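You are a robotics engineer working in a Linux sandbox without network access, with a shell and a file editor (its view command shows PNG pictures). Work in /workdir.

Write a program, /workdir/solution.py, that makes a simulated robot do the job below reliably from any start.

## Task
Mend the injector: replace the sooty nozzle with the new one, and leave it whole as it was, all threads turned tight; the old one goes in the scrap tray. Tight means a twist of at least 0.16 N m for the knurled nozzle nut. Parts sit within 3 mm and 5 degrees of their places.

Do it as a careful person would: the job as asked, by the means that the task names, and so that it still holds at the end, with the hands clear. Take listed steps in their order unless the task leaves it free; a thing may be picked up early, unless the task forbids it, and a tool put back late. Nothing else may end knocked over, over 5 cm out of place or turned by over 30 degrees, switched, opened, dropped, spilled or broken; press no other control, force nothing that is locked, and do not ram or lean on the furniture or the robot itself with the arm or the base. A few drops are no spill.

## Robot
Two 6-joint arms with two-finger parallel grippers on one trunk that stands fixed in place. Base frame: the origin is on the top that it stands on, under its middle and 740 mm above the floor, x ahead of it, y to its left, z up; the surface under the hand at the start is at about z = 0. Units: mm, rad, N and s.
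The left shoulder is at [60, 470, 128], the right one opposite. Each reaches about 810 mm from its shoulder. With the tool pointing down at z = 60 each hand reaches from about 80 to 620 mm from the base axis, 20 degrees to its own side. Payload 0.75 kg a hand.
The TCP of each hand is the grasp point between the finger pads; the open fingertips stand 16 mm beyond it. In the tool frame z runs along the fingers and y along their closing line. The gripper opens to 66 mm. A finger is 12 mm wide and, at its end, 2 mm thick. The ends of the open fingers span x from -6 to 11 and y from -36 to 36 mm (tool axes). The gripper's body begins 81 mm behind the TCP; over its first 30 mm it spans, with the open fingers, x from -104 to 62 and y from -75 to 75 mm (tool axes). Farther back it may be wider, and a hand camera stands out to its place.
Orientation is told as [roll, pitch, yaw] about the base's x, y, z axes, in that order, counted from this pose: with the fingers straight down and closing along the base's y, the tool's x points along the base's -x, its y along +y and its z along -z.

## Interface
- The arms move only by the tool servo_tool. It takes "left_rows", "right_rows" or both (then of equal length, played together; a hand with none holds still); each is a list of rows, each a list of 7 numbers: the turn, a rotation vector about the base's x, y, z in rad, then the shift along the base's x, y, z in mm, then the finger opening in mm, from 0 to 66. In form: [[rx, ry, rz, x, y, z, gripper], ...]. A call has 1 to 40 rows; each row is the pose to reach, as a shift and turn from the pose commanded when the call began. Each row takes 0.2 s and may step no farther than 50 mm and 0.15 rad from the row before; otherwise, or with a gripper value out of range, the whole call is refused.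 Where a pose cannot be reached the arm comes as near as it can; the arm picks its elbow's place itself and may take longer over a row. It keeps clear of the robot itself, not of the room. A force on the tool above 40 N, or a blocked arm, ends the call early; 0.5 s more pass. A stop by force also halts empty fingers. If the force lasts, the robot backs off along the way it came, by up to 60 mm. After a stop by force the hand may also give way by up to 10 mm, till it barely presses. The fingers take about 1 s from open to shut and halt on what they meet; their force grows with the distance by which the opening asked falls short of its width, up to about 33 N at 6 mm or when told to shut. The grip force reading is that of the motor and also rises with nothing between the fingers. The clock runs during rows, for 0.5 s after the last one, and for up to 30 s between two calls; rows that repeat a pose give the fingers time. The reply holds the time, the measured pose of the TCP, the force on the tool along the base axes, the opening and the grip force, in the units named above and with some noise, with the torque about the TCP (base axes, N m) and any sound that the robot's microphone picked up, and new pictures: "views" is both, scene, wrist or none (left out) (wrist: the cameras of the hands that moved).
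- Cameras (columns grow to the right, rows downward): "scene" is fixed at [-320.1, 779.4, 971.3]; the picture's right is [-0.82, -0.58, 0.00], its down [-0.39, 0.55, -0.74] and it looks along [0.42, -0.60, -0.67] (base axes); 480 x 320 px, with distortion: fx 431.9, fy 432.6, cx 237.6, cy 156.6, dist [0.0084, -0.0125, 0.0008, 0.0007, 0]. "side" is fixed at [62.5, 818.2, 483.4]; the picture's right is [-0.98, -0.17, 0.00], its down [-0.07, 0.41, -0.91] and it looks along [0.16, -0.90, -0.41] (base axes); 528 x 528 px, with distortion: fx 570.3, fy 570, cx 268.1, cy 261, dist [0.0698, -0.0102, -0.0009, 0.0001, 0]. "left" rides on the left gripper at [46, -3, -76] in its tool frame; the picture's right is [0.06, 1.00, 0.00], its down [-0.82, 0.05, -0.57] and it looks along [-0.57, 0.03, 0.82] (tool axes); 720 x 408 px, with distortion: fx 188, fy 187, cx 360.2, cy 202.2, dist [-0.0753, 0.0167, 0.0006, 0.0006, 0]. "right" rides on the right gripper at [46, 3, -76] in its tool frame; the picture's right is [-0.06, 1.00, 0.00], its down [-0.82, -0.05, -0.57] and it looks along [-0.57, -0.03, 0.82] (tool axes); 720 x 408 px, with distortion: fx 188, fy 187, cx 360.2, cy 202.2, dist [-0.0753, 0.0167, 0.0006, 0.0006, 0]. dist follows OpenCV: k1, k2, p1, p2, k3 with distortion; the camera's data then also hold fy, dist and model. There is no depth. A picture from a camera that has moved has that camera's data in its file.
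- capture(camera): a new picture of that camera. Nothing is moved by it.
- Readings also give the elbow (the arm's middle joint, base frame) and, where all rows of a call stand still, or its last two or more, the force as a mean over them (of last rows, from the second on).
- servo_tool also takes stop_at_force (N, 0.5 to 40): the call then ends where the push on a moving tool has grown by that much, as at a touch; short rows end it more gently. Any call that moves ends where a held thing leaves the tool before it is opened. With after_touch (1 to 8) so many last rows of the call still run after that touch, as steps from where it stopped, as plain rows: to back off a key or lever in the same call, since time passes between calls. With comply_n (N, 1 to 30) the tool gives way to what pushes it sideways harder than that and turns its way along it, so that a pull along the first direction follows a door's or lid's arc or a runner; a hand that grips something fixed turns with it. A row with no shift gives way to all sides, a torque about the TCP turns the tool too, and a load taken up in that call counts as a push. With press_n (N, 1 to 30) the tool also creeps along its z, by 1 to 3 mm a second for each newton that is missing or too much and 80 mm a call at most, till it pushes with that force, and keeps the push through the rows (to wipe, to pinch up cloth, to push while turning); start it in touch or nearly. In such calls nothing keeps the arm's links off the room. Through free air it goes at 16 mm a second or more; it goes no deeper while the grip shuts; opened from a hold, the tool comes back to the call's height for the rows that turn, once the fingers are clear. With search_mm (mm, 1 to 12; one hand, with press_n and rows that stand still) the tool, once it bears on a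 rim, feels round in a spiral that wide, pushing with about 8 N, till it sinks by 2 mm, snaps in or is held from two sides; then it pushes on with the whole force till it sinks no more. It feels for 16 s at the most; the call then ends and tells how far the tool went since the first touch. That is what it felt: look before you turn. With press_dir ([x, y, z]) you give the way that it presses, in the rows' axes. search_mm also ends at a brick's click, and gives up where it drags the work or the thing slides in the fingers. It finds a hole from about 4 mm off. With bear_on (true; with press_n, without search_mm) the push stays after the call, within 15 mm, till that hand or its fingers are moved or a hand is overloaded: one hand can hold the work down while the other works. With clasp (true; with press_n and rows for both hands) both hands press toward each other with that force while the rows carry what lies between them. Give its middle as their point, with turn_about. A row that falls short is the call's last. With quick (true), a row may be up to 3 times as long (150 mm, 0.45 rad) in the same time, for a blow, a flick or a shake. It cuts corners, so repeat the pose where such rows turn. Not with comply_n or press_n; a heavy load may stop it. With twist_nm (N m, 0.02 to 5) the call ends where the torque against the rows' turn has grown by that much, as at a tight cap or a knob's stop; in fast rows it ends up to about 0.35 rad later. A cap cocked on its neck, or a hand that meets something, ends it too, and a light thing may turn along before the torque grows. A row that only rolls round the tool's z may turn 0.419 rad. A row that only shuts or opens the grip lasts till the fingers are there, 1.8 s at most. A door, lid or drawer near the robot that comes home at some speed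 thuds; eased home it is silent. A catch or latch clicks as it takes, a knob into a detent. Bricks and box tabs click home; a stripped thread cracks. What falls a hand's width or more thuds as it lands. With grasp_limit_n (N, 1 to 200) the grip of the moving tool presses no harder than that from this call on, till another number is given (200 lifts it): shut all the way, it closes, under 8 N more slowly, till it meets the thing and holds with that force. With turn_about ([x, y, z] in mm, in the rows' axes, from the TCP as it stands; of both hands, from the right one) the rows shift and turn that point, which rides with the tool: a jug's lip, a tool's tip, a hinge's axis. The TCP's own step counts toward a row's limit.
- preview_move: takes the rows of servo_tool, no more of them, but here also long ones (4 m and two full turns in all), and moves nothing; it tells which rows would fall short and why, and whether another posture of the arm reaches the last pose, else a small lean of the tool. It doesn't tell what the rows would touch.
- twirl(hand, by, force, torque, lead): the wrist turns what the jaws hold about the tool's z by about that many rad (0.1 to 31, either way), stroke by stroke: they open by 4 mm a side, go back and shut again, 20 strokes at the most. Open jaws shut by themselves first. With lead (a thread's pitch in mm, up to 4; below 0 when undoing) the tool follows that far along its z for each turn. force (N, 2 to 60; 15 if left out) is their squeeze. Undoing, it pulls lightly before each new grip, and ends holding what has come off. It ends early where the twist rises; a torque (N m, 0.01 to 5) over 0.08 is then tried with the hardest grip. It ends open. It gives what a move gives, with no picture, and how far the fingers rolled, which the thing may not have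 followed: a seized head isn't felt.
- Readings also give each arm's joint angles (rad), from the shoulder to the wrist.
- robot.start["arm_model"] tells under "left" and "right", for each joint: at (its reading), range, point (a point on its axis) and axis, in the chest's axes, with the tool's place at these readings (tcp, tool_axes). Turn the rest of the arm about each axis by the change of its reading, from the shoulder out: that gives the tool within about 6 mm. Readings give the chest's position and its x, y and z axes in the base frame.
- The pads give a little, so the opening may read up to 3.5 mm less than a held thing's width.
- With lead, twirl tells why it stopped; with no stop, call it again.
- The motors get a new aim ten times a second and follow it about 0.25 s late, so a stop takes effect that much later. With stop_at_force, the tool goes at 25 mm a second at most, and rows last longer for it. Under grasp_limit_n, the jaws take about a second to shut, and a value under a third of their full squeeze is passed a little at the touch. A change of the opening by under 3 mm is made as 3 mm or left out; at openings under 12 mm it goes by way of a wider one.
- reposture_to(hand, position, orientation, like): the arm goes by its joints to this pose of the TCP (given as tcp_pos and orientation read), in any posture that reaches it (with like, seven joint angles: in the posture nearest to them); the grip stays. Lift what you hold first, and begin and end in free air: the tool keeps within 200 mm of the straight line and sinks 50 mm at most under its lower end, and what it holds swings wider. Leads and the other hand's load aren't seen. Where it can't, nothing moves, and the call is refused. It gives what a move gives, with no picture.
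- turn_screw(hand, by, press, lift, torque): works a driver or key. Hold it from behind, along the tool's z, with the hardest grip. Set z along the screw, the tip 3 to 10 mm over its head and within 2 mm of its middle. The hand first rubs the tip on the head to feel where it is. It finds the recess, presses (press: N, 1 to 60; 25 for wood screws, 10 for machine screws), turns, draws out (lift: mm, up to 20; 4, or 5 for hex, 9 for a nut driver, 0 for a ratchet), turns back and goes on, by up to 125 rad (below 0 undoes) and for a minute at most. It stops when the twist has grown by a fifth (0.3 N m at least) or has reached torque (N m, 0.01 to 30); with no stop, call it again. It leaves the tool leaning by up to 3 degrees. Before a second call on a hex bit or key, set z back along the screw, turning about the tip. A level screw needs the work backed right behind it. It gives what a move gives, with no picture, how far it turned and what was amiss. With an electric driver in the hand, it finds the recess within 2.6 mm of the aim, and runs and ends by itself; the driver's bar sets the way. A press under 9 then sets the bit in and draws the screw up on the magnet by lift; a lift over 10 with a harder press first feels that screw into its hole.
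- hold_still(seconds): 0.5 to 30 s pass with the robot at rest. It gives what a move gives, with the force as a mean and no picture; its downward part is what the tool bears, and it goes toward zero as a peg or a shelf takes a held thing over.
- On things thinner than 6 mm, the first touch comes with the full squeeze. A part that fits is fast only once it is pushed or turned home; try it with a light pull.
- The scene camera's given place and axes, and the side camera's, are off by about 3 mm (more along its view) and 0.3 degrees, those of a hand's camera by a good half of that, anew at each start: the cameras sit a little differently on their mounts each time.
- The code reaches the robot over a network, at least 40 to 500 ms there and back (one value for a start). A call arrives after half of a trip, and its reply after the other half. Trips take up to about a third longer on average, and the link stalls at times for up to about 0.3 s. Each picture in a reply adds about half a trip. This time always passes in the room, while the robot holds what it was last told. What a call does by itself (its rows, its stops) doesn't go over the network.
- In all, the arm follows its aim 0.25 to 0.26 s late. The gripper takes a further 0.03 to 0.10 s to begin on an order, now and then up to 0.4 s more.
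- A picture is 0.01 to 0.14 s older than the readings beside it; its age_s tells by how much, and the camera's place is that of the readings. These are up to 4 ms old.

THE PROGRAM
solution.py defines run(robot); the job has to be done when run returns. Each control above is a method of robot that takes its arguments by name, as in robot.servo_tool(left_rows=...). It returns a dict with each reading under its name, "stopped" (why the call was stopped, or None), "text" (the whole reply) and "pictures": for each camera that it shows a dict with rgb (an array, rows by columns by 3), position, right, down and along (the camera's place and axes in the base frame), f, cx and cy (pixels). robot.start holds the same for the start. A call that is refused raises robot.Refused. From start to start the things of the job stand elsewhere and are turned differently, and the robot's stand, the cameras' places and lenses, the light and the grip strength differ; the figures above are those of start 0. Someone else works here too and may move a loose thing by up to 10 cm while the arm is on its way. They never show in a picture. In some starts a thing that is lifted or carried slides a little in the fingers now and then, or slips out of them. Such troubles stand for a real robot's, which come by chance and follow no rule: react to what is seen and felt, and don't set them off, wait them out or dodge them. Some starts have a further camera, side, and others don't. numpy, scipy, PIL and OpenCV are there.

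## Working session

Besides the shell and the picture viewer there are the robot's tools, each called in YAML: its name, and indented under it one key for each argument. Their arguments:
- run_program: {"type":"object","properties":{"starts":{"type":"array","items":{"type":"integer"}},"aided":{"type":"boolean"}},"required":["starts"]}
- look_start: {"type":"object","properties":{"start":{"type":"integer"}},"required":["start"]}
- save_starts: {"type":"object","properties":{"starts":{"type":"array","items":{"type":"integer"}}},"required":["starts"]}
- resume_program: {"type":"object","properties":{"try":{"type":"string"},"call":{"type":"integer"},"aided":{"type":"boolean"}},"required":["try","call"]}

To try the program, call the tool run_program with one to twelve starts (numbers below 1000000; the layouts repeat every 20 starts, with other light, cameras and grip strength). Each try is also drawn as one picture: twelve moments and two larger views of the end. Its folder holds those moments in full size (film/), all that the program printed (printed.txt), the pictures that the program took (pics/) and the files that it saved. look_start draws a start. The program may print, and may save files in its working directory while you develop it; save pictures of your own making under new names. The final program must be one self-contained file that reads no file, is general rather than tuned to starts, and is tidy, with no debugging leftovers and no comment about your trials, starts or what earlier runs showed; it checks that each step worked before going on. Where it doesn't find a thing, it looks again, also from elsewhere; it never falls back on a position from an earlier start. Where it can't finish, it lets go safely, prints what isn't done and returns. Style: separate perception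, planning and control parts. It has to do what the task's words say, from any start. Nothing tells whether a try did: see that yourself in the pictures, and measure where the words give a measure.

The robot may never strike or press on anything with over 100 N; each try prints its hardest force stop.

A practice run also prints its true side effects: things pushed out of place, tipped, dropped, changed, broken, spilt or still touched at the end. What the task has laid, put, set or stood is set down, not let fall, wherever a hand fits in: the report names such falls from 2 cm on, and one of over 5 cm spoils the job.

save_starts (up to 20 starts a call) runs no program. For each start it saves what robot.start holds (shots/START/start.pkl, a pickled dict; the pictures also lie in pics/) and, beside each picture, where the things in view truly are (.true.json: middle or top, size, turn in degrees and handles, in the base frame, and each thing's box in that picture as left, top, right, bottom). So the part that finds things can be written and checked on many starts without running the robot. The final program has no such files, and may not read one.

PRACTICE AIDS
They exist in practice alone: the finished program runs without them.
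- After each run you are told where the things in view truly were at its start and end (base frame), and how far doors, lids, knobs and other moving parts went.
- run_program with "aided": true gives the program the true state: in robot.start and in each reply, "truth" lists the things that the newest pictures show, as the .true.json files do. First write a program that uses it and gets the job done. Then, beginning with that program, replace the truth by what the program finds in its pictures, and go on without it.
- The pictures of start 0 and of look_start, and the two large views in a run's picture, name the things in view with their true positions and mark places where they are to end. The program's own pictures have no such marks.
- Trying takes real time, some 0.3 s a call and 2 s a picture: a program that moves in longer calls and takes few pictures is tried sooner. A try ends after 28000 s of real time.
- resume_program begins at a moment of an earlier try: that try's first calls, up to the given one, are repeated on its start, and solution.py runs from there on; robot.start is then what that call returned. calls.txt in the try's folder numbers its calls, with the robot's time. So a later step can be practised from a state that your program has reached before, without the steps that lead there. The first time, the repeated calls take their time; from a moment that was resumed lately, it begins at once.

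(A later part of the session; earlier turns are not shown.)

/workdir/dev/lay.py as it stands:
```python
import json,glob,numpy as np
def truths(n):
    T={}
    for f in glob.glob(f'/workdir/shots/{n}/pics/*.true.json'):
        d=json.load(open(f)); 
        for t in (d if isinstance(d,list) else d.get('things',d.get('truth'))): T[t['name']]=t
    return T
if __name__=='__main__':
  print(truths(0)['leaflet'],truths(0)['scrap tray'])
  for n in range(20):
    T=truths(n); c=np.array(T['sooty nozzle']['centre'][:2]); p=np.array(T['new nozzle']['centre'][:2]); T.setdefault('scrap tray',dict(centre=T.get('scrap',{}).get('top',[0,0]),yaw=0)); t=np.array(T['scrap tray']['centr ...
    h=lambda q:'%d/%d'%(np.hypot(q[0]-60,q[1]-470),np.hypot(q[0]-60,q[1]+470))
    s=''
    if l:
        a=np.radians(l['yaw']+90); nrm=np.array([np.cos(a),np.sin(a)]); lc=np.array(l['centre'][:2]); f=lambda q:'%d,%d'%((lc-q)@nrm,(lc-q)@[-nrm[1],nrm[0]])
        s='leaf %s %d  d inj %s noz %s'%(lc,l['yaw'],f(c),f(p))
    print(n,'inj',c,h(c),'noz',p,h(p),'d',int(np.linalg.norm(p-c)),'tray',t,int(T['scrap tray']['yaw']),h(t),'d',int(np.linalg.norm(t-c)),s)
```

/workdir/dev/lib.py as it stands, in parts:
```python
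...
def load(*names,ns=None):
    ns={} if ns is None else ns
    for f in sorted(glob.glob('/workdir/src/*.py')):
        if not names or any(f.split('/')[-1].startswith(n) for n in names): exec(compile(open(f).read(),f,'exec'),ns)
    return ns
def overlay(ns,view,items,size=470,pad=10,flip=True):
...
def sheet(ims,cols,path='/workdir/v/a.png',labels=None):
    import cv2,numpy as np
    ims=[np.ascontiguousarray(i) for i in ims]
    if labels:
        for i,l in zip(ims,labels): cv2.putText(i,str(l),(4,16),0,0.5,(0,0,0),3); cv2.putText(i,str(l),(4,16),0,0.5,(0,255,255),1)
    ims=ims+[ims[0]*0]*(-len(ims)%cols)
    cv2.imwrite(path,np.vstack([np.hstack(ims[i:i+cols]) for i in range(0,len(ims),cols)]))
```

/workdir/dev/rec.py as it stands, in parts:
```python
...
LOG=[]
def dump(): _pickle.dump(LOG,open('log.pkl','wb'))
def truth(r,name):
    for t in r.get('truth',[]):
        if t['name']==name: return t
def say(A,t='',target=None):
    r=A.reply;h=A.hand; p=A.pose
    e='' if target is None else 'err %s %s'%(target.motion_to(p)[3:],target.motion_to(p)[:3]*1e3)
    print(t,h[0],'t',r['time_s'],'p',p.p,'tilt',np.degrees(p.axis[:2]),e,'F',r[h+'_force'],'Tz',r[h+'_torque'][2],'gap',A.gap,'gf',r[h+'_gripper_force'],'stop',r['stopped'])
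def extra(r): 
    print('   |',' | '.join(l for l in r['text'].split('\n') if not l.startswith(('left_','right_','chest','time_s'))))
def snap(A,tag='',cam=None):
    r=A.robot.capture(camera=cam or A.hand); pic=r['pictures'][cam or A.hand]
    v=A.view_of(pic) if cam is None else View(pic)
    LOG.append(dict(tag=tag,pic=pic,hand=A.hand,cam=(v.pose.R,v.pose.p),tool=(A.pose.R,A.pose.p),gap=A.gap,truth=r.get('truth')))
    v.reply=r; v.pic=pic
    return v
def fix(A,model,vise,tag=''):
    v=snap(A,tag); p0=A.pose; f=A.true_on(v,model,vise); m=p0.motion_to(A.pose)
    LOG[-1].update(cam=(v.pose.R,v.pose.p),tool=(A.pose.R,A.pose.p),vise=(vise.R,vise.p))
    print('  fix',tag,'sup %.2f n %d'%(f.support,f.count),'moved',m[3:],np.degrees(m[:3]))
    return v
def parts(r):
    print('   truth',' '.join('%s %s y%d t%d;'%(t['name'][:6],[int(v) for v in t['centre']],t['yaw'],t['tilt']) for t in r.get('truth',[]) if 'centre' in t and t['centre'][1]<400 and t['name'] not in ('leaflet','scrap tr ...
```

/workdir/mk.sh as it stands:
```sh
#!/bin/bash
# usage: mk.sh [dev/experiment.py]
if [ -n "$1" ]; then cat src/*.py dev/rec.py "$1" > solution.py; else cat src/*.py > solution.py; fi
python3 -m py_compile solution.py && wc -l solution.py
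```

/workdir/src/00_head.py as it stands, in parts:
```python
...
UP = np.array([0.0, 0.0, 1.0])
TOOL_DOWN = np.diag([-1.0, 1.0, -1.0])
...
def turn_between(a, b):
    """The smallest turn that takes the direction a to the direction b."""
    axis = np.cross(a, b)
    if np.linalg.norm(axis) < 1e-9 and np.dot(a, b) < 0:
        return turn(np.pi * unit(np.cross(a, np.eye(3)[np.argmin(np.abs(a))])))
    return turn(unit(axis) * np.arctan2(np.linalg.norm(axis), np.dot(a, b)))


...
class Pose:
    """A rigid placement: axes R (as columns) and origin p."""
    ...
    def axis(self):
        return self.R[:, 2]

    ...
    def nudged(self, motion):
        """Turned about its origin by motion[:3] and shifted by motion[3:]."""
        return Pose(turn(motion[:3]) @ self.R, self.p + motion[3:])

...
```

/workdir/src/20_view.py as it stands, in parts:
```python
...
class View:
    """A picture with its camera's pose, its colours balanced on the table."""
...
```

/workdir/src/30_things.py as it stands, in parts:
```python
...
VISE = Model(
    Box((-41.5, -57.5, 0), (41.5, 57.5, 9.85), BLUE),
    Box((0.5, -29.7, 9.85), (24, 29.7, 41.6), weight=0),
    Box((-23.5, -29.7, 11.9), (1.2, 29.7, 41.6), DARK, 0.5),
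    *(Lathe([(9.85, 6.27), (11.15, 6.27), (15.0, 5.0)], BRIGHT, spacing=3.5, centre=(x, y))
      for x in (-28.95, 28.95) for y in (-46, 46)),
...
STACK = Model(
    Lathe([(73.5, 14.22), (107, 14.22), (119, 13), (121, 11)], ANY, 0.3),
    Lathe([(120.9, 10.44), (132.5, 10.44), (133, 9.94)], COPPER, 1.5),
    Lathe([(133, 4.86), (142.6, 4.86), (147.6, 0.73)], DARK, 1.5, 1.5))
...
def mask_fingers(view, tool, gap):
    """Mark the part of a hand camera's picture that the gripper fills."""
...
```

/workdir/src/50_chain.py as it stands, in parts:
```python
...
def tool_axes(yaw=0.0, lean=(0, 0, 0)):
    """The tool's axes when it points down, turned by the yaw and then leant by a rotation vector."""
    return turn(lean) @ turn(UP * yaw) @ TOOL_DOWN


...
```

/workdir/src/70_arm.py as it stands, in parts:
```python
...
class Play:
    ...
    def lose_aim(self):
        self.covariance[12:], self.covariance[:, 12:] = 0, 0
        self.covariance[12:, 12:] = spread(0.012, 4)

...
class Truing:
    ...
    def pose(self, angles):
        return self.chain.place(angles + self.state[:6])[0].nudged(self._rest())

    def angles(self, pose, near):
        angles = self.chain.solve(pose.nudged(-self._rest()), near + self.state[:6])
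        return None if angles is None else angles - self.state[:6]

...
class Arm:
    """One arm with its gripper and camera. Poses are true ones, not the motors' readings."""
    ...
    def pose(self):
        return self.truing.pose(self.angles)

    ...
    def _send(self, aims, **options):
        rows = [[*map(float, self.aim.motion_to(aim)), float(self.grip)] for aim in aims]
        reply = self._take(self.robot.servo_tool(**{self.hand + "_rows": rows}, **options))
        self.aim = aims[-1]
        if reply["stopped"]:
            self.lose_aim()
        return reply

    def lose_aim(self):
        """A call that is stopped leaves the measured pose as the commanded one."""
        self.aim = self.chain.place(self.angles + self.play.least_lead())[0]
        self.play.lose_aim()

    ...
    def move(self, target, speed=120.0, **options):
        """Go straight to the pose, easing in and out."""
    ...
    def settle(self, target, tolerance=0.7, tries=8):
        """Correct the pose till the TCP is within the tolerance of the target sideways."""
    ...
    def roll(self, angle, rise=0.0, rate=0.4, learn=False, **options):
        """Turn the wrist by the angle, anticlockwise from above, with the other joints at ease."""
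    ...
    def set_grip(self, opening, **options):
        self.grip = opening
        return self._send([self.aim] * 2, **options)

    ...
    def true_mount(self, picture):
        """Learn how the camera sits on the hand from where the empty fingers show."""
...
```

```bash
cd /workdir && cat > dev/ov.py <<'EOF'
import sys,pickle,numpy as np; sys.path.insert(0,'/workdir/dev')
from lib import *
ns=load(); globals().update(ns)
L=pickle.load(open(f'/workdir/runs/{sys.argv[1]}/log.pkl','rb')); M=ns[sys.argv[2]]; ims=[]; idx=list(map(int,sys.argv[3].split(',')))
for i in idx:
    e=L[i]; v=View(e['pic'],Pose(*e['cam'])); mask_fingers(v,Pose(*e['tool']),e['gap']); ims.append(overlay(ns,v,[(M,Pose(*e['fit']))],375,10))
sheet(ims,4,labels=[f"{i} {L[i]['tag']}" for i in idx])
EOF
python3 dev/ov.py 012_start0 NEW_NOZZLE 3,4,5,6,7,9,11,13
```

```text
(no output)
```

View /workdir/v/a.png

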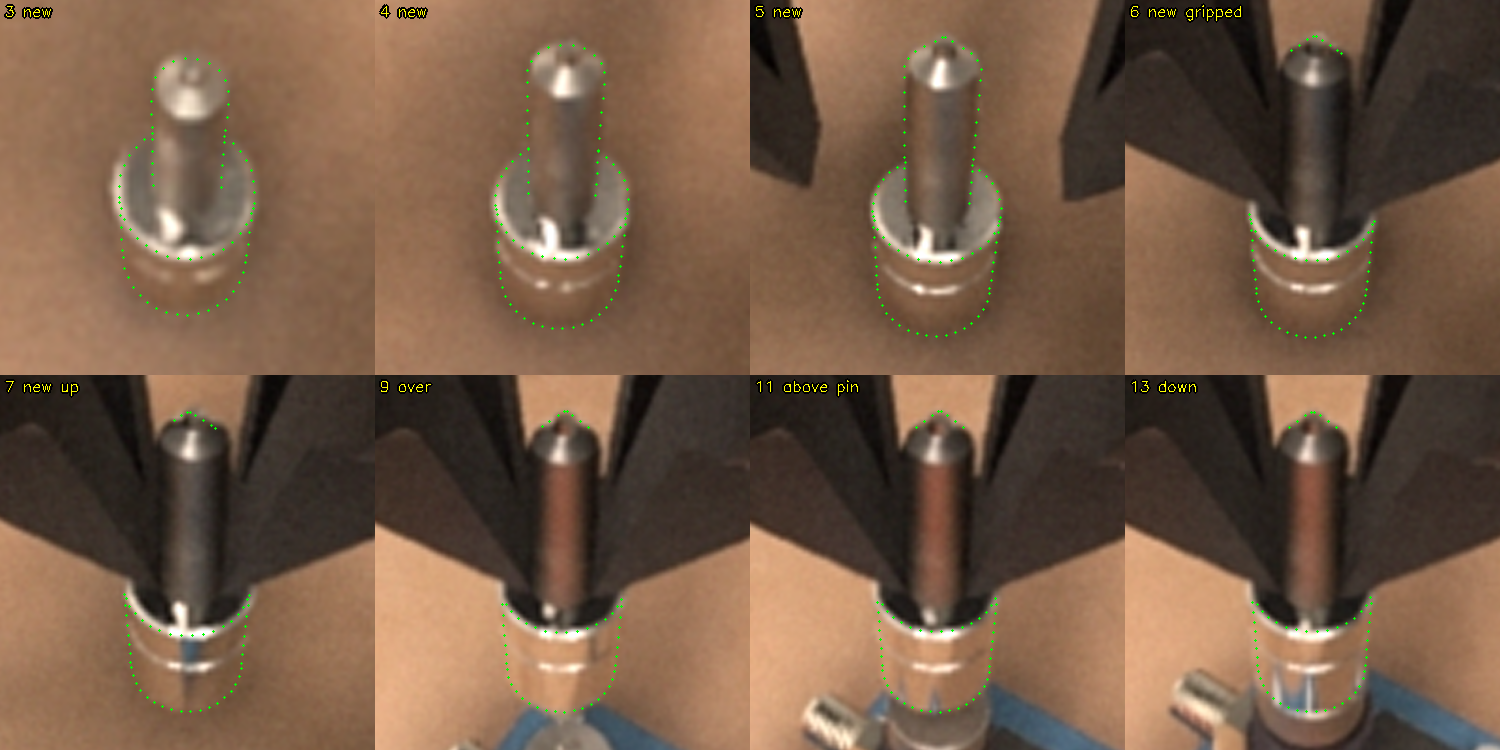

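```bash
cd /workdir && cat >> dev/e7.py <<'EOF'
    z=A.pose.p[2]
    for k in range(8):
        R=turn_between(A.pose.axis,-UP)@A.pose.R
        r=A.roll(-2.7-A.angles[5],-1.3 if k else -4,rate=0.3,twist_nm=0.12); say(A,'screwed %.2f'%A.angles[5]); extra(r); parts(snap(A,'screwed').reply)
        if r['stopped']: break
        A.roll(0); A.set_grip(42); A.roll(2.7-A.angles[5],learn=True); R=turn_between(A.pose.axis,-UP)@A.pose.R; fix(A,VISE,vise); A.settle(at(110,R=R)); say(A,'back')
        A.set_grip(0,grasp_limit_n=200)
    for k in range(24):
        A.aim=A.aim.nudged(np.zeros(6)); r=A._send([A.aim.nudged(np.r_[A.pose.axis*0.05,0,0,0])]*3); print('step %.3f'%A.angles[5],r['left_torque'],r['stopped'],truth(snap(A,'t').reply,'knurled nozzle nut')['yaw'] if k%4==0 else ''); 
        if 'sound' in r['text'] or 'crack' in r['text']: extra(r)
EOF
./mk.sh dev/e7.py
```

```text
938 solution.py
```

resume_program:
  try: "010_start0"
  call: 182
  aided: true

```text
start 0: the program ran to its end; ended at 431 s after 146 calls; force stops 0; side effects: ij nut is still touched; picture: runs/013_start0/film.png
truly, at the start (base frame, mm): new nozzle middle [330.0, -35.0, 27.0], turned -24.0 degrees; copper sealing sleeve middle [275.0, 50.0, 127.0], turned -90.0 degrees; knurled nozzle nut middle [275.0, 50.0, 97.0], turned -90.0 degrees; sooty nozzle middle [275.0, 50.0, 121.0], turned -90.0 degrees; scrap top [203.0, 234.0, 4.0], turned -89.0 degrees; scrap tray middle [203.0, 234.0, 13.0], turned -89.0 degrees; leaflet middle [566.0, -75.0, 133.0], turned -100.0 degrees; pump vane middle [290.0, 593.0, 16.0], turned -90.0 degrees; drive gear middle [370.0, 614.0, 29.0], turned -90.0 degrees
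truly, at the end (base frame, mm): nozzle spacer middle [275.0, 50.0, 90.0], turned -90.0 degrees; new nozzle middle [276.0, 50.0, 121.0], turned -25.0 degrees; copper sealing sleeve middle [162.0, 108.0, 6.0], turned -91.0 degrees; knurled nozzle nut middle [275.0, 50.0, 103.0], turned -90.0 degrees; sooty nozzle middle [200.0, 232.0, 31.0], turned -91.0 degrees; scrap top [203.0, 234.0, 4.0], turned -89.0 degrees; scrap tray middle [203.0, 234.0, 13.0], turned -89.0 degrees; leaflet middle [566.0, -75.0, 133.0], turned -100.0 degrees
t 392.8 p [277.31  50.08 112.36] tilt [-0.03  0.27]  F [-2.9, 3.3, 8.3] Tz -0.09 gap 28.1 gf 33.0 stop None
[274.71  50.09  78.61]
sink l t 393.9 p [277.31  50.08 112.35] tilt [-0.03  0.27]  F [-2.5, 4.3, 9.0] Tz -0.09 gap 28.1 gf 32.9 stop None
[274.71  50.1   78.61]
sink l t 394.9 p [277.31  50.08 112.35] tilt [-0.03  0.27]  F [-2.3, 4.0, 7.8] Tz -0.07 gap 28.1 gf 33.2 stop None
[274.71  50.1   78.61]
sink l t 396.0 p [277.31  50.09 112.35] tilt [-0.03  0.27]  F [-2.5, 4.3, 7.4] Tz -0.05 gap 28.1 gf 33.2 stop None
[274.71  50.11  78.61]
sink l t 397.1 p [277.31  50.09 112.35] tilt [-0.03  0.27]  F [-2.3, 4.4, 9.1] Tz -0.09 gap 28.1 gf 32.9 stop None
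[274.71  50.11  78.61]
  fix  sup 0.82 n 187 moved [-0.16 -0.09  0.1 ] [ 0.04 -0.05 -0.05]
  held down sup 0.64 n 84 [ 2.81  0.61 33.74] [ 0.07 -0.63] world [274.34  50.8   78.7 ]
   truth nozzle [275, 50, 90] y-90 t0; new no [276, 50, 121] y-25 t0; copper [162, 108, 6] y-91 t0; knurle [275, 50, 103] y-21 t0; sooty  [200, 232, 31] y-91 t0;
screwed 1.07 l t 399.0 p [277.06  49.93 112.54] tilt [0.19 0.36]  F [-1.6, 3.8, -1.5] Tz -0.08 gap 28.1 gf 33.0 stop stopped in row 3 (left hand): the torque grew by the amount asked; the commanded pose is now the measured one
   | left joints allow a turn about the tool's z of: [4.014, -1.92] | stopped in row 3 (left hand): the torque grew by the amount asked; the commanded pose is now the measured one
   truth nozzle [275, 50, 90] y-90 t0; new no [276, 50, 121] y-25 t0; copper [162, 108, 6] y-91 t0; knurle [275, 50, 103] y-23 t0; sooty  [200, 232, 31] y-91 t0;
step 1.030 [0.58, 0.01, 0.08] None -25.0
step 0.989 [-0.27, -0.23, 0.07] None 
step 0.932 [-0.13, -0.35, 0.08] None 
step 0.882 [-0.05, -0.12, 0.08] None 
step 0.830 [0.29, -0.2, 0.01] None -37.0
step 0.773 [0.5, -0.12, 0.07] None 
step 0.729 [-0.02, -0.22, 0.09] None 
step 0.680 [-0.05, -0.19, 0.13] None 
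step 0.625 [0.12, -0.39, 0.06] None -48.0
step 0.574 [-0.26, -0.37, 0.12] None 
step 0.524 [0.52, -0.26, 0.05] None 
step 0.468 [-0.24, -0.42, 0.16] None 
step 0.424 [-0.24, -0.45, 0.07] None -59.0
step 0.373 [0.32, -0.14, 0.08] None 
step 0.314 [-0.18, -0.67, 0.04] None 
step 0.262 [0.36, -0.49, 0.05] None 
step 0.223 [0.28, -0.2, 0.09] None -70.0
step 0.165 [0.49, -0.49, 0.05] None 
step 0.115 [0.54, -0.46, 0.08] None 
step 0.065 [-0.16, -0.83, 0.07] None 
step 0.008 [-0.33, -0.58, 0.08] None -82.0
step -0.033 [0.15, -0.29, 0.13] None 
step -0.097 [-0.31, -0.59, 0.04] None 
step -0.139 [0.13, -0.36, 0.06] None
```

```bash
cd /workdir && tail -1 runs/013_start0/calls.txt && cat > dev/e8.py <<'EOF'
def run(robot):
    try: go(robot)
    finally: dump()
def go(robot):
    A=Arm(robot,'left'); A.aim=A.reading; A.lose_aim(); A.grip=0
    def nut():
        t=truth(snap(A,'t').reply,'knurled nozzle nut'); return t['centre'][2],t['yaw']
    def spin(a,dz,rate=0.3,**o):
        n=int(abs(a)/rate)+1; ax=-A.aim.axis
        aims=[A.aim.nudged(np.r_[ax*a*k/n,ax*dz*k/n]) for k in range(1,n+1)]
        return A._send(aims+aims[-1:],**o)
    def tq():
        T=[]
        for i in range(3):
            r=A._send([A.aim]); T.append(-A.reading.axis@r['left_torque'])
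        return np.round(T,2)
    A.set_grip(0,grasp_limit_n=10)
    for k in range(8):
        r=spin(-2.7-A.angles[5],-1.2,twist_nm=0.25); say(A,'screwed %.2f'%A.angles[5]); print(tq(),nut()); extra(r)
        if r['stopped'] and A.angles[5]<2.3: break
        A.set_grip(42); spin(2.7-A.angles[5],0,0.14); A.set_grip(0,grasp_limit_n=10); spin(-0.1,0)
    if A.angles[5]<0:
        A.set_grip(42); spin(2.7-A.angles[5],0,0.14)
    for f in (10,14,18,24,200):
        A.set_grip(0,grasp_limit_n=f); A.set_grip(0)
        for k in range(4):
            r=spin(-0.08,0); print(f,r['left_gripper_force'],'q %.3f'%A.angles[5],round(-A.reading.axis@r['left_torque'],2),tq(),nut(),r['stopped'])
            if 'crack' in r['text'] or 'sound' in r['text']: extra(r)
EOF
./mk.sh dev/e8.py
```

```text
328 431.3 s servo_tool
903 solution.py
```

resume_program:
  try: "013_start0"
  call: 328
  aided: true

```text
start 0: the program crashed; ended at 431 s after 0 calls; force stops 0; side effects: ij nut is still touched; picture: runs/014_start0/film.png
truly, at the start (base frame, mm): new nozzle middle [330.0, -35.0, 27.0], turned -24.0 degrees; copper sealing sleeve middle [275.0, 50.0, 127.0], turned -90.0 degrees; knurled nozzle nut middle [275.0, 50.0, 97.0], turned -90.0 degrees; sooty nozzle middle [275.0, 50.0, 121.0], turned -90.0 degrees; scrap top [203.0, 234.0, 4.0], turned -89.0 degrees; scrap tray middle [203.0, 234.0, 13.0], turned -89.0 degrees; leaflet middle [566.0, -75.0, 133.0], turned -100.0 degrees; pump vane middle [290.0, 593.0, 16.0], turned -90.0 degrees; drive gear middle [370.0, 614.0, 29.0], turned -90.0 degrees
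truly, at the end (base frame, mm): nozzle spacer middle [275.0, 50.0, 90.0], turned -90.0 degrees; new nozzle middle [276.0, 50.0, 121.0], turned -25.0 degrees; copper sealing sleeve middle [162.0, 108.0, 6.0], turned -91.0 degrees; knurled nozzle nut middle [275.0, 50.0, 103.0], turned -90.0 degrees; sooty nozzle middle [200.0, 232.0, 31.0], turned -91.0 degrees; scrap top [203.0, 234.0, 4.0], turned -89.0 degrees; scrap tray middle [203.0, 234.0, 13.0], turned -89.0 degrees; leaflet middle [566.0, -75.0, 133.0], turned -100.0 degrees
Traceback (most recent call last):
  File "solution.py", line 877, in run
    try: go(robot)
         ~~^^^^^^^
  File "solution.py", line 880, in go
    A=Arm(robot,'left'); A.aim=A.reading; A.lose_aim(); A.grip=0
  File "solution.py", line 691, in __init__
    picture = robot.start["pictures"][hand]
              ~~~~~~~~~~~~~~~~~~~~~~~^^^^^^
KeyError: 'left'
```

```bash
cd /workdir && sed -i "s/^    A=Arm(robot,'left'); A.aim=A.reading/    robot.start['pictures']=robot.capture(camera='left')['pictures']; A=Arm(robot,'left'); A.aim=A.reading/" dev/e8.py && ./mk.sh dev/e8.py
```

```text
903 solution.py
```

resume_program:
  try: "013_start0"
  call: 328
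  aided: true

```text
start 0: the program ran to its end; ended at 690 s after 184 calls; force stops 0; side effects: ij nut is still touched; picture: runs/015_start0/film.png
truly, at the start (base frame, mm): new nozzle middle [330.0, -35.0, 27.0], turned -24.0 degrees; copper sealing sleeve middle [275.0, 50.0, 127.0], turned -90.0 degrees; knurled nozzle nut middle [275.0, 50.0, 97.0], turned -90.0 degrees; sooty nozzle middle [275.0, 50.0, 121.0], turned -90.0 degrees; scrap top [203.0, 234.0, 4.0], turned -89.0 degrees; scrap tray middle [203.0, 234.0, 13.0], turned -89.0 degrees; leaflet middle [566.0, -75.0, 133.0], turned -100.0 degrees; pump vane middle [290.0, 593.0, 16.0], turned -90.0 degrees; drive gear middle [370.0, 614.0, 29.0], turned -90.0 degrees
truly, at the end (base frame, mm): new nozzle middle [276.0, 50.0, 121.0], turned -25.0 degrees; copper sealing sleeve middle [162.0, 108.0, 6.0], turned -91.0 degrees; knurled nozzle nut middle [275.0, 50.0, 97.0], turned -23.0 degrees; sooty nozzle middle [200.0, 232.0, 31.0], turned -91.0 degrees; scrap top [203.0, 234.0, 4.0], turned -89.0 degrees; scrap tray middle [203.0, 234.0, 13.0], turned -89.0 degrees; leaflet middle [566.0, -75.0, 133.0], turned -100.0 degrees
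low a turn about the tool's z of: [0.349, -5.76]
screwed -2.70 l t 476.8 p [271.4  44.5 105.1] tilt [-3.85 -0.53]  F [-8.3, 12.0, -2.6] Tz 0.1 gap 28.7 gf 8.4 stop None
[0.11 0.09 0.07] (100.0, -116.0)
   | left joints allow a turn about the tool's z of: [0.349, -5.76]
screwed -2.70 l t 497.7 p [271.   44.8 104.2] tilt [-3.8  -0.33]  F [-10.5, 13.8, -1.1] Tz 0.07 gap 28.4 gf 9.2 stop None
[0.09 0.05 0.08] (99.0, -57.0)
   | left joints allow a turn about the tool's z of: [0.349, -5.76]
screwed -2.70 l t 518.0 p [272.1  44.  102.5] tilt [-3.62 -0.7 ]  F [-4.4, 6.0, 0.1] Tz 0.13 gap 28.7 gf 8.6 stop None
[0.1  0.07 0.12] (97.0, 5.0)
   | left joints allow a turn about the tool's z of: [0.349, -5.76]
screwed -2.70 l t 539.0 p [272.7  43.7 103.1] tilt [-3.6  -0.85]  F [-5.5, 8.5, -4.8] Tz 0.12 gap 28.7 gf 7.7 stop None
[0.09 0.1  0.12] (97.0, -16.0)
   | left joints allow a turn about the tool's z of: [0.349, -5.76]
screwed -2.70 l t 561.6 p [277.3  40.7 103.1] tilt [-2.98 -1.81]  F [-1.5, 1.6, -1.6] Tz 0.24 gap 27.8 gf 7.8 stop None
[0.22 0.25 0.19] (97.0, -23.0)
   | left joints allow a turn about the tool's z of: [0.349, -5.76]
screwed -2.70 l t 582.5 p [272.2  44.2 101.1] tilt [-3.64 -0.82]  F [-0.4, -0.1, 0.5] Tz 0.06 gap 28.7 gf 7.2 stop None
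[0.13 0.14 0.13] (97.0, -22.0)
   | left joints allow a turn about the tool's z of: [0.349, -5.76]
10 8.8 q 2.533 0.16 [0.11 0.1  0.1 ] (97.0, -22.0) None
10 9.0 q 2.452 0.13 [0.08 0.11 0.05] (97.0, -22.0) None
10 9.7 q 2.376 0.08 [0.16 0.12 0.14] (97.0, -22.0) None
10 8.9 q 2.295 0.12 [0.16 0.14 0.15] (97.0, -22.0) None
14 13.1 q 2.210 0.13 [0.09 0.07 0.1 ] (97.0, -22.0) None
14 12.1 q 2.135 0.1 [0.09 0.11 0.06] (97.0, -22.0) None
14 12.2 q 2.058 0.16 [0.19 0.14 0.16] (97.0, -23.0) None
14 11.6 q 1.968 0.07 [0.07 0.07 0.02] (97.0, -22.0) None
18 16.3 q 1.897 0.17 [0.2  0.19 0.15] (97.0, -22.0) None
18 16.8 q 1.817 0.18 [0.23 0.18 0.23] (97.0, -23.0) None
18 15.8 q 1.738 0.2 [0.2  0.18 0.19] (97.0, -22.0) None
18 16.1 q 1.659 0.2 [0.23 0.19 0.24] (97.0, -23.0) None
24 18.1 q 1.576 0.14 [0.17 0.2  0.15] (97.0, -22.0) None
24 17.2 q 1.491 0.04 [0.09 0.05 0.04] (97.0, -22.0) None
24 17.8 q 1.421 0.17 [0.18 0.16 0.18] (97.0, -22.0) None
24 18.8 q 1.336 0.12 [0.16 0.09 0.08] (97.0, -22.0) None
200 30.8 q 1.268 0.34 [0.4  0.37 0.31] (97.0, -23.0) None
200 28.5 q 1.185 0.24 [0.22 0.22 0.26] (97.0, -22.0) None
200 26.5 q 1.110 0.44 [0.38 0.33 0.37] (97.0, -23.0) None
200 30.7 q 1.031 0.4 [0.36 0.38 0.37] (97.0, -23.0) None
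```

```bash
cd /workdir && cut -c1-220 runs/015_start0/printed.txt | head -50
```

```text
screwed -2.70 l t 435.5 p [270.7  45.2 111.5] tilt [-3.85 -0.52]  F [-10.8, 15.7, -3.3] Tz 0.11 gap 28.4 gf 10.7 stop None
[0.06 0.07 0.03] (102.0, 123.0)
   | left joints allow a turn about the tool's z of: [0.349, -5.76]
screwed -2.71 l t 455.9 p [271.1  44.9 107.6] tilt [-3.9  -0.74]  F [-9.2, 12.7, -1.1] Tz 0.14 gap 28.7 gf 9.4 stop None
[0.06 0.08 0.11] (101.0, -177.0)
   | left joints allow a turn about the tool's z of: [0.349, -5.76]
screwed -2.70 l t 476.8 p [271.4  44.5 105.1] tilt [-3.85 -0.53]  F [-8.3, 12.0, -2.6] Tz 0.1 gap 28.7 gf 8.4 stop None
[0.11 0.09 0.07] (100.0, -116.0)
   | left joints allow a turn about the tool's z of: [0.349, -5.76]
screwed -2.70 l t 497.7 p [271.   44.8 104.2] tilt [-3.8  -0.33]  F [-10.5, 13.8, -1.1] Tz 0.07 gap 28.4 gf 9.2 stop None
[0.09 0.05 0.08] (99.0, -57.0)
   | left joints allow a turn about the tool's z of: [0.349, -5.76]
screwed -2.70 l t 518.0 p [272.1  44.  102.5] tilt [-3.62 -0.7 ]  F [-4.4, 6.0, 0.1] Tz 0.13 gap 28.7 gf 8.6 stop None
[0.1  0.07 0.12] (97.0, 5.0)
   | left joints allow a turn about the tool's z of: [0.349, -5.76]
screwed -2.70 l t 539.0 p [272.7  43.7 103.1] tilt [-3.6  -0.85]  F [-5.5, 8.5, -4.8] Tz 0.12 gap 28.7 gf 7.7 stop None
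[0.09 0.1  0.12] (97.0, -16.0)
   | left joints allow a turn about the tool's z of: [0.349, -5.76]
screwed -2.70 l t 561.6 p [277.3  40.7 103.1] tilt [-2.98 -1.81]  F [-1.5, 1.6, -1.6] Tz 0.24 gap 27.8 gf 7.8 stop None
[0.22 0.25 0.19] (97.0, -23.0)
   | left joints allow a turn about the tool's z of: [0.349, -5.76]
screwed -2.70 l t 582.5 p [272.2  44.2 101.1] tilt [-3.64 -0.82]  F [-0.4, -0.1, 0.5] Tz 0.06 gap 28.7 gf 7.2 stop None
[0.13 0.14 0.13] (97.0, -22.0)
   | left joints allow a turn about the tool's z of: [0.349, -5.76]
10 8.8 q 2.533 0.16 [0.11 0.1  0.1 ] (97.0, -22.0) None
10 9.0 q 2.452 0.13 [0.08 0.11 0.05] (97.0, -22.0) None
10 9.7 q 2.376 0.08 [0.16 0.12 0.14] (97.0, -22.0) None
10 8.9 q 2.295 0.12 [0.16 0.14 0.15] (97.0, -22.0) None
14 13.1 q 2.210 0.13 [0.09 0.07 0.1 ] (97.0, -22.0) None
14 12.1 q 2.135 0.1 [0.09 0.11 0.06] (97.0, -22.0) None
14 12.2 q 2.058 0.16 [0.19 0.14 0.16] (97.0, -23.0) None
14 11.6 q 1.968 0.07 [0.07 0.07 0.02] (97.0, -22.0) None
18 16.3 q 1.897 0.17 [0.2  0.19 0.15] (97.0, -22.0) None
18 16.8 q 1.817 0.18 [0.23 0.18 0.23] (97.0, -23.0) None
18 15.8 q 1.738 0.2 [0.2  0.18 0.19] (97.0, -22.0) None
18 16.1 q 1.659 0.2 [0.23 0.19 0.24] (97.0, -23.0) None
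24 18.1 q 1.576 0.14 [0.17 0.2  0.15] (97.0, -22.0) None
24 17.2 q 1.491 0.04 [0.09 0.05 0.04] (97.0, -22.0) None
24 17.8 q 1.421 0.17 [0.18 0.16 0.18] (97.0, -22.0) None
24 18.8 q 1.336 0.12 [0.16 0.09 0.08] (97.0, -22.0) None
200 30.8 q 1.268 0.34 [0.4  0.37 0.31] (97.0, -23.0) None
200 28.5 q 1.185 0.24 [0.22 0.22 0.26] (97.0, -22.0) None
200 26.5 q 1.110 0.44 [0.38 0.33 0.37] (97.0, -23.0) None
200 30.7 q 1.031 0.4 [0.36 0.38 0.37] (97.0, -23.0) None
```

```bash
cd /workdir
cat > dev/e9.py <<'EOF'
def run(robot):
    try: go(robot)
    finally: dump()
def go(robot):
    for k,p in robot.start['pictures'].items(): LOG.append(dict(tag=k,pic=p,truth=robot.start['truth']))
    c=np.array(truth(robot.start,'sooty nozzle')['centre']); c[2]=0; vise=Pose(None,c)
    hand='left' if c[1]>0 else 'right'; sg=1 if hand=='left' else -1
    A=Arm(robot,hand); B=Arm(robot,'right' if hand=='left' else 'left')
    B.move(Pose(TOOL_DOWN,(250,-sg*400,320)),200)
    f=A.true_mount(robot.start['pictures'][hand]); M=VISE+STACK
    A.move(Pose(TOOL_DOWN,c+[0,0,270])); fix(A,M,vise,'high')
    A.move(Pose(TOOL_DOWN,c+[0,0,205])); fix(A,M,vise,'low')
    for lean in (-18,18,34):
        R=tool_axes(0,(0,-np.radians(lean),0)); A.move(Pose(R,c+[-10,0,405]+R[:,2]*200)); fix(A,M,vise,'lean%d'%lean)
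    snap(A,'scene','scene')
    A.move(Pose(TOOL_DOWN,c+[0,0,205])); A.grip=0; A.set_grip(0); print(A.reply[hand+'_gripper_force'],A.gap,list(robot.start['pictures']))
EOF
./mk.sh dev/e9.py
```

```text
891 solution.py
```

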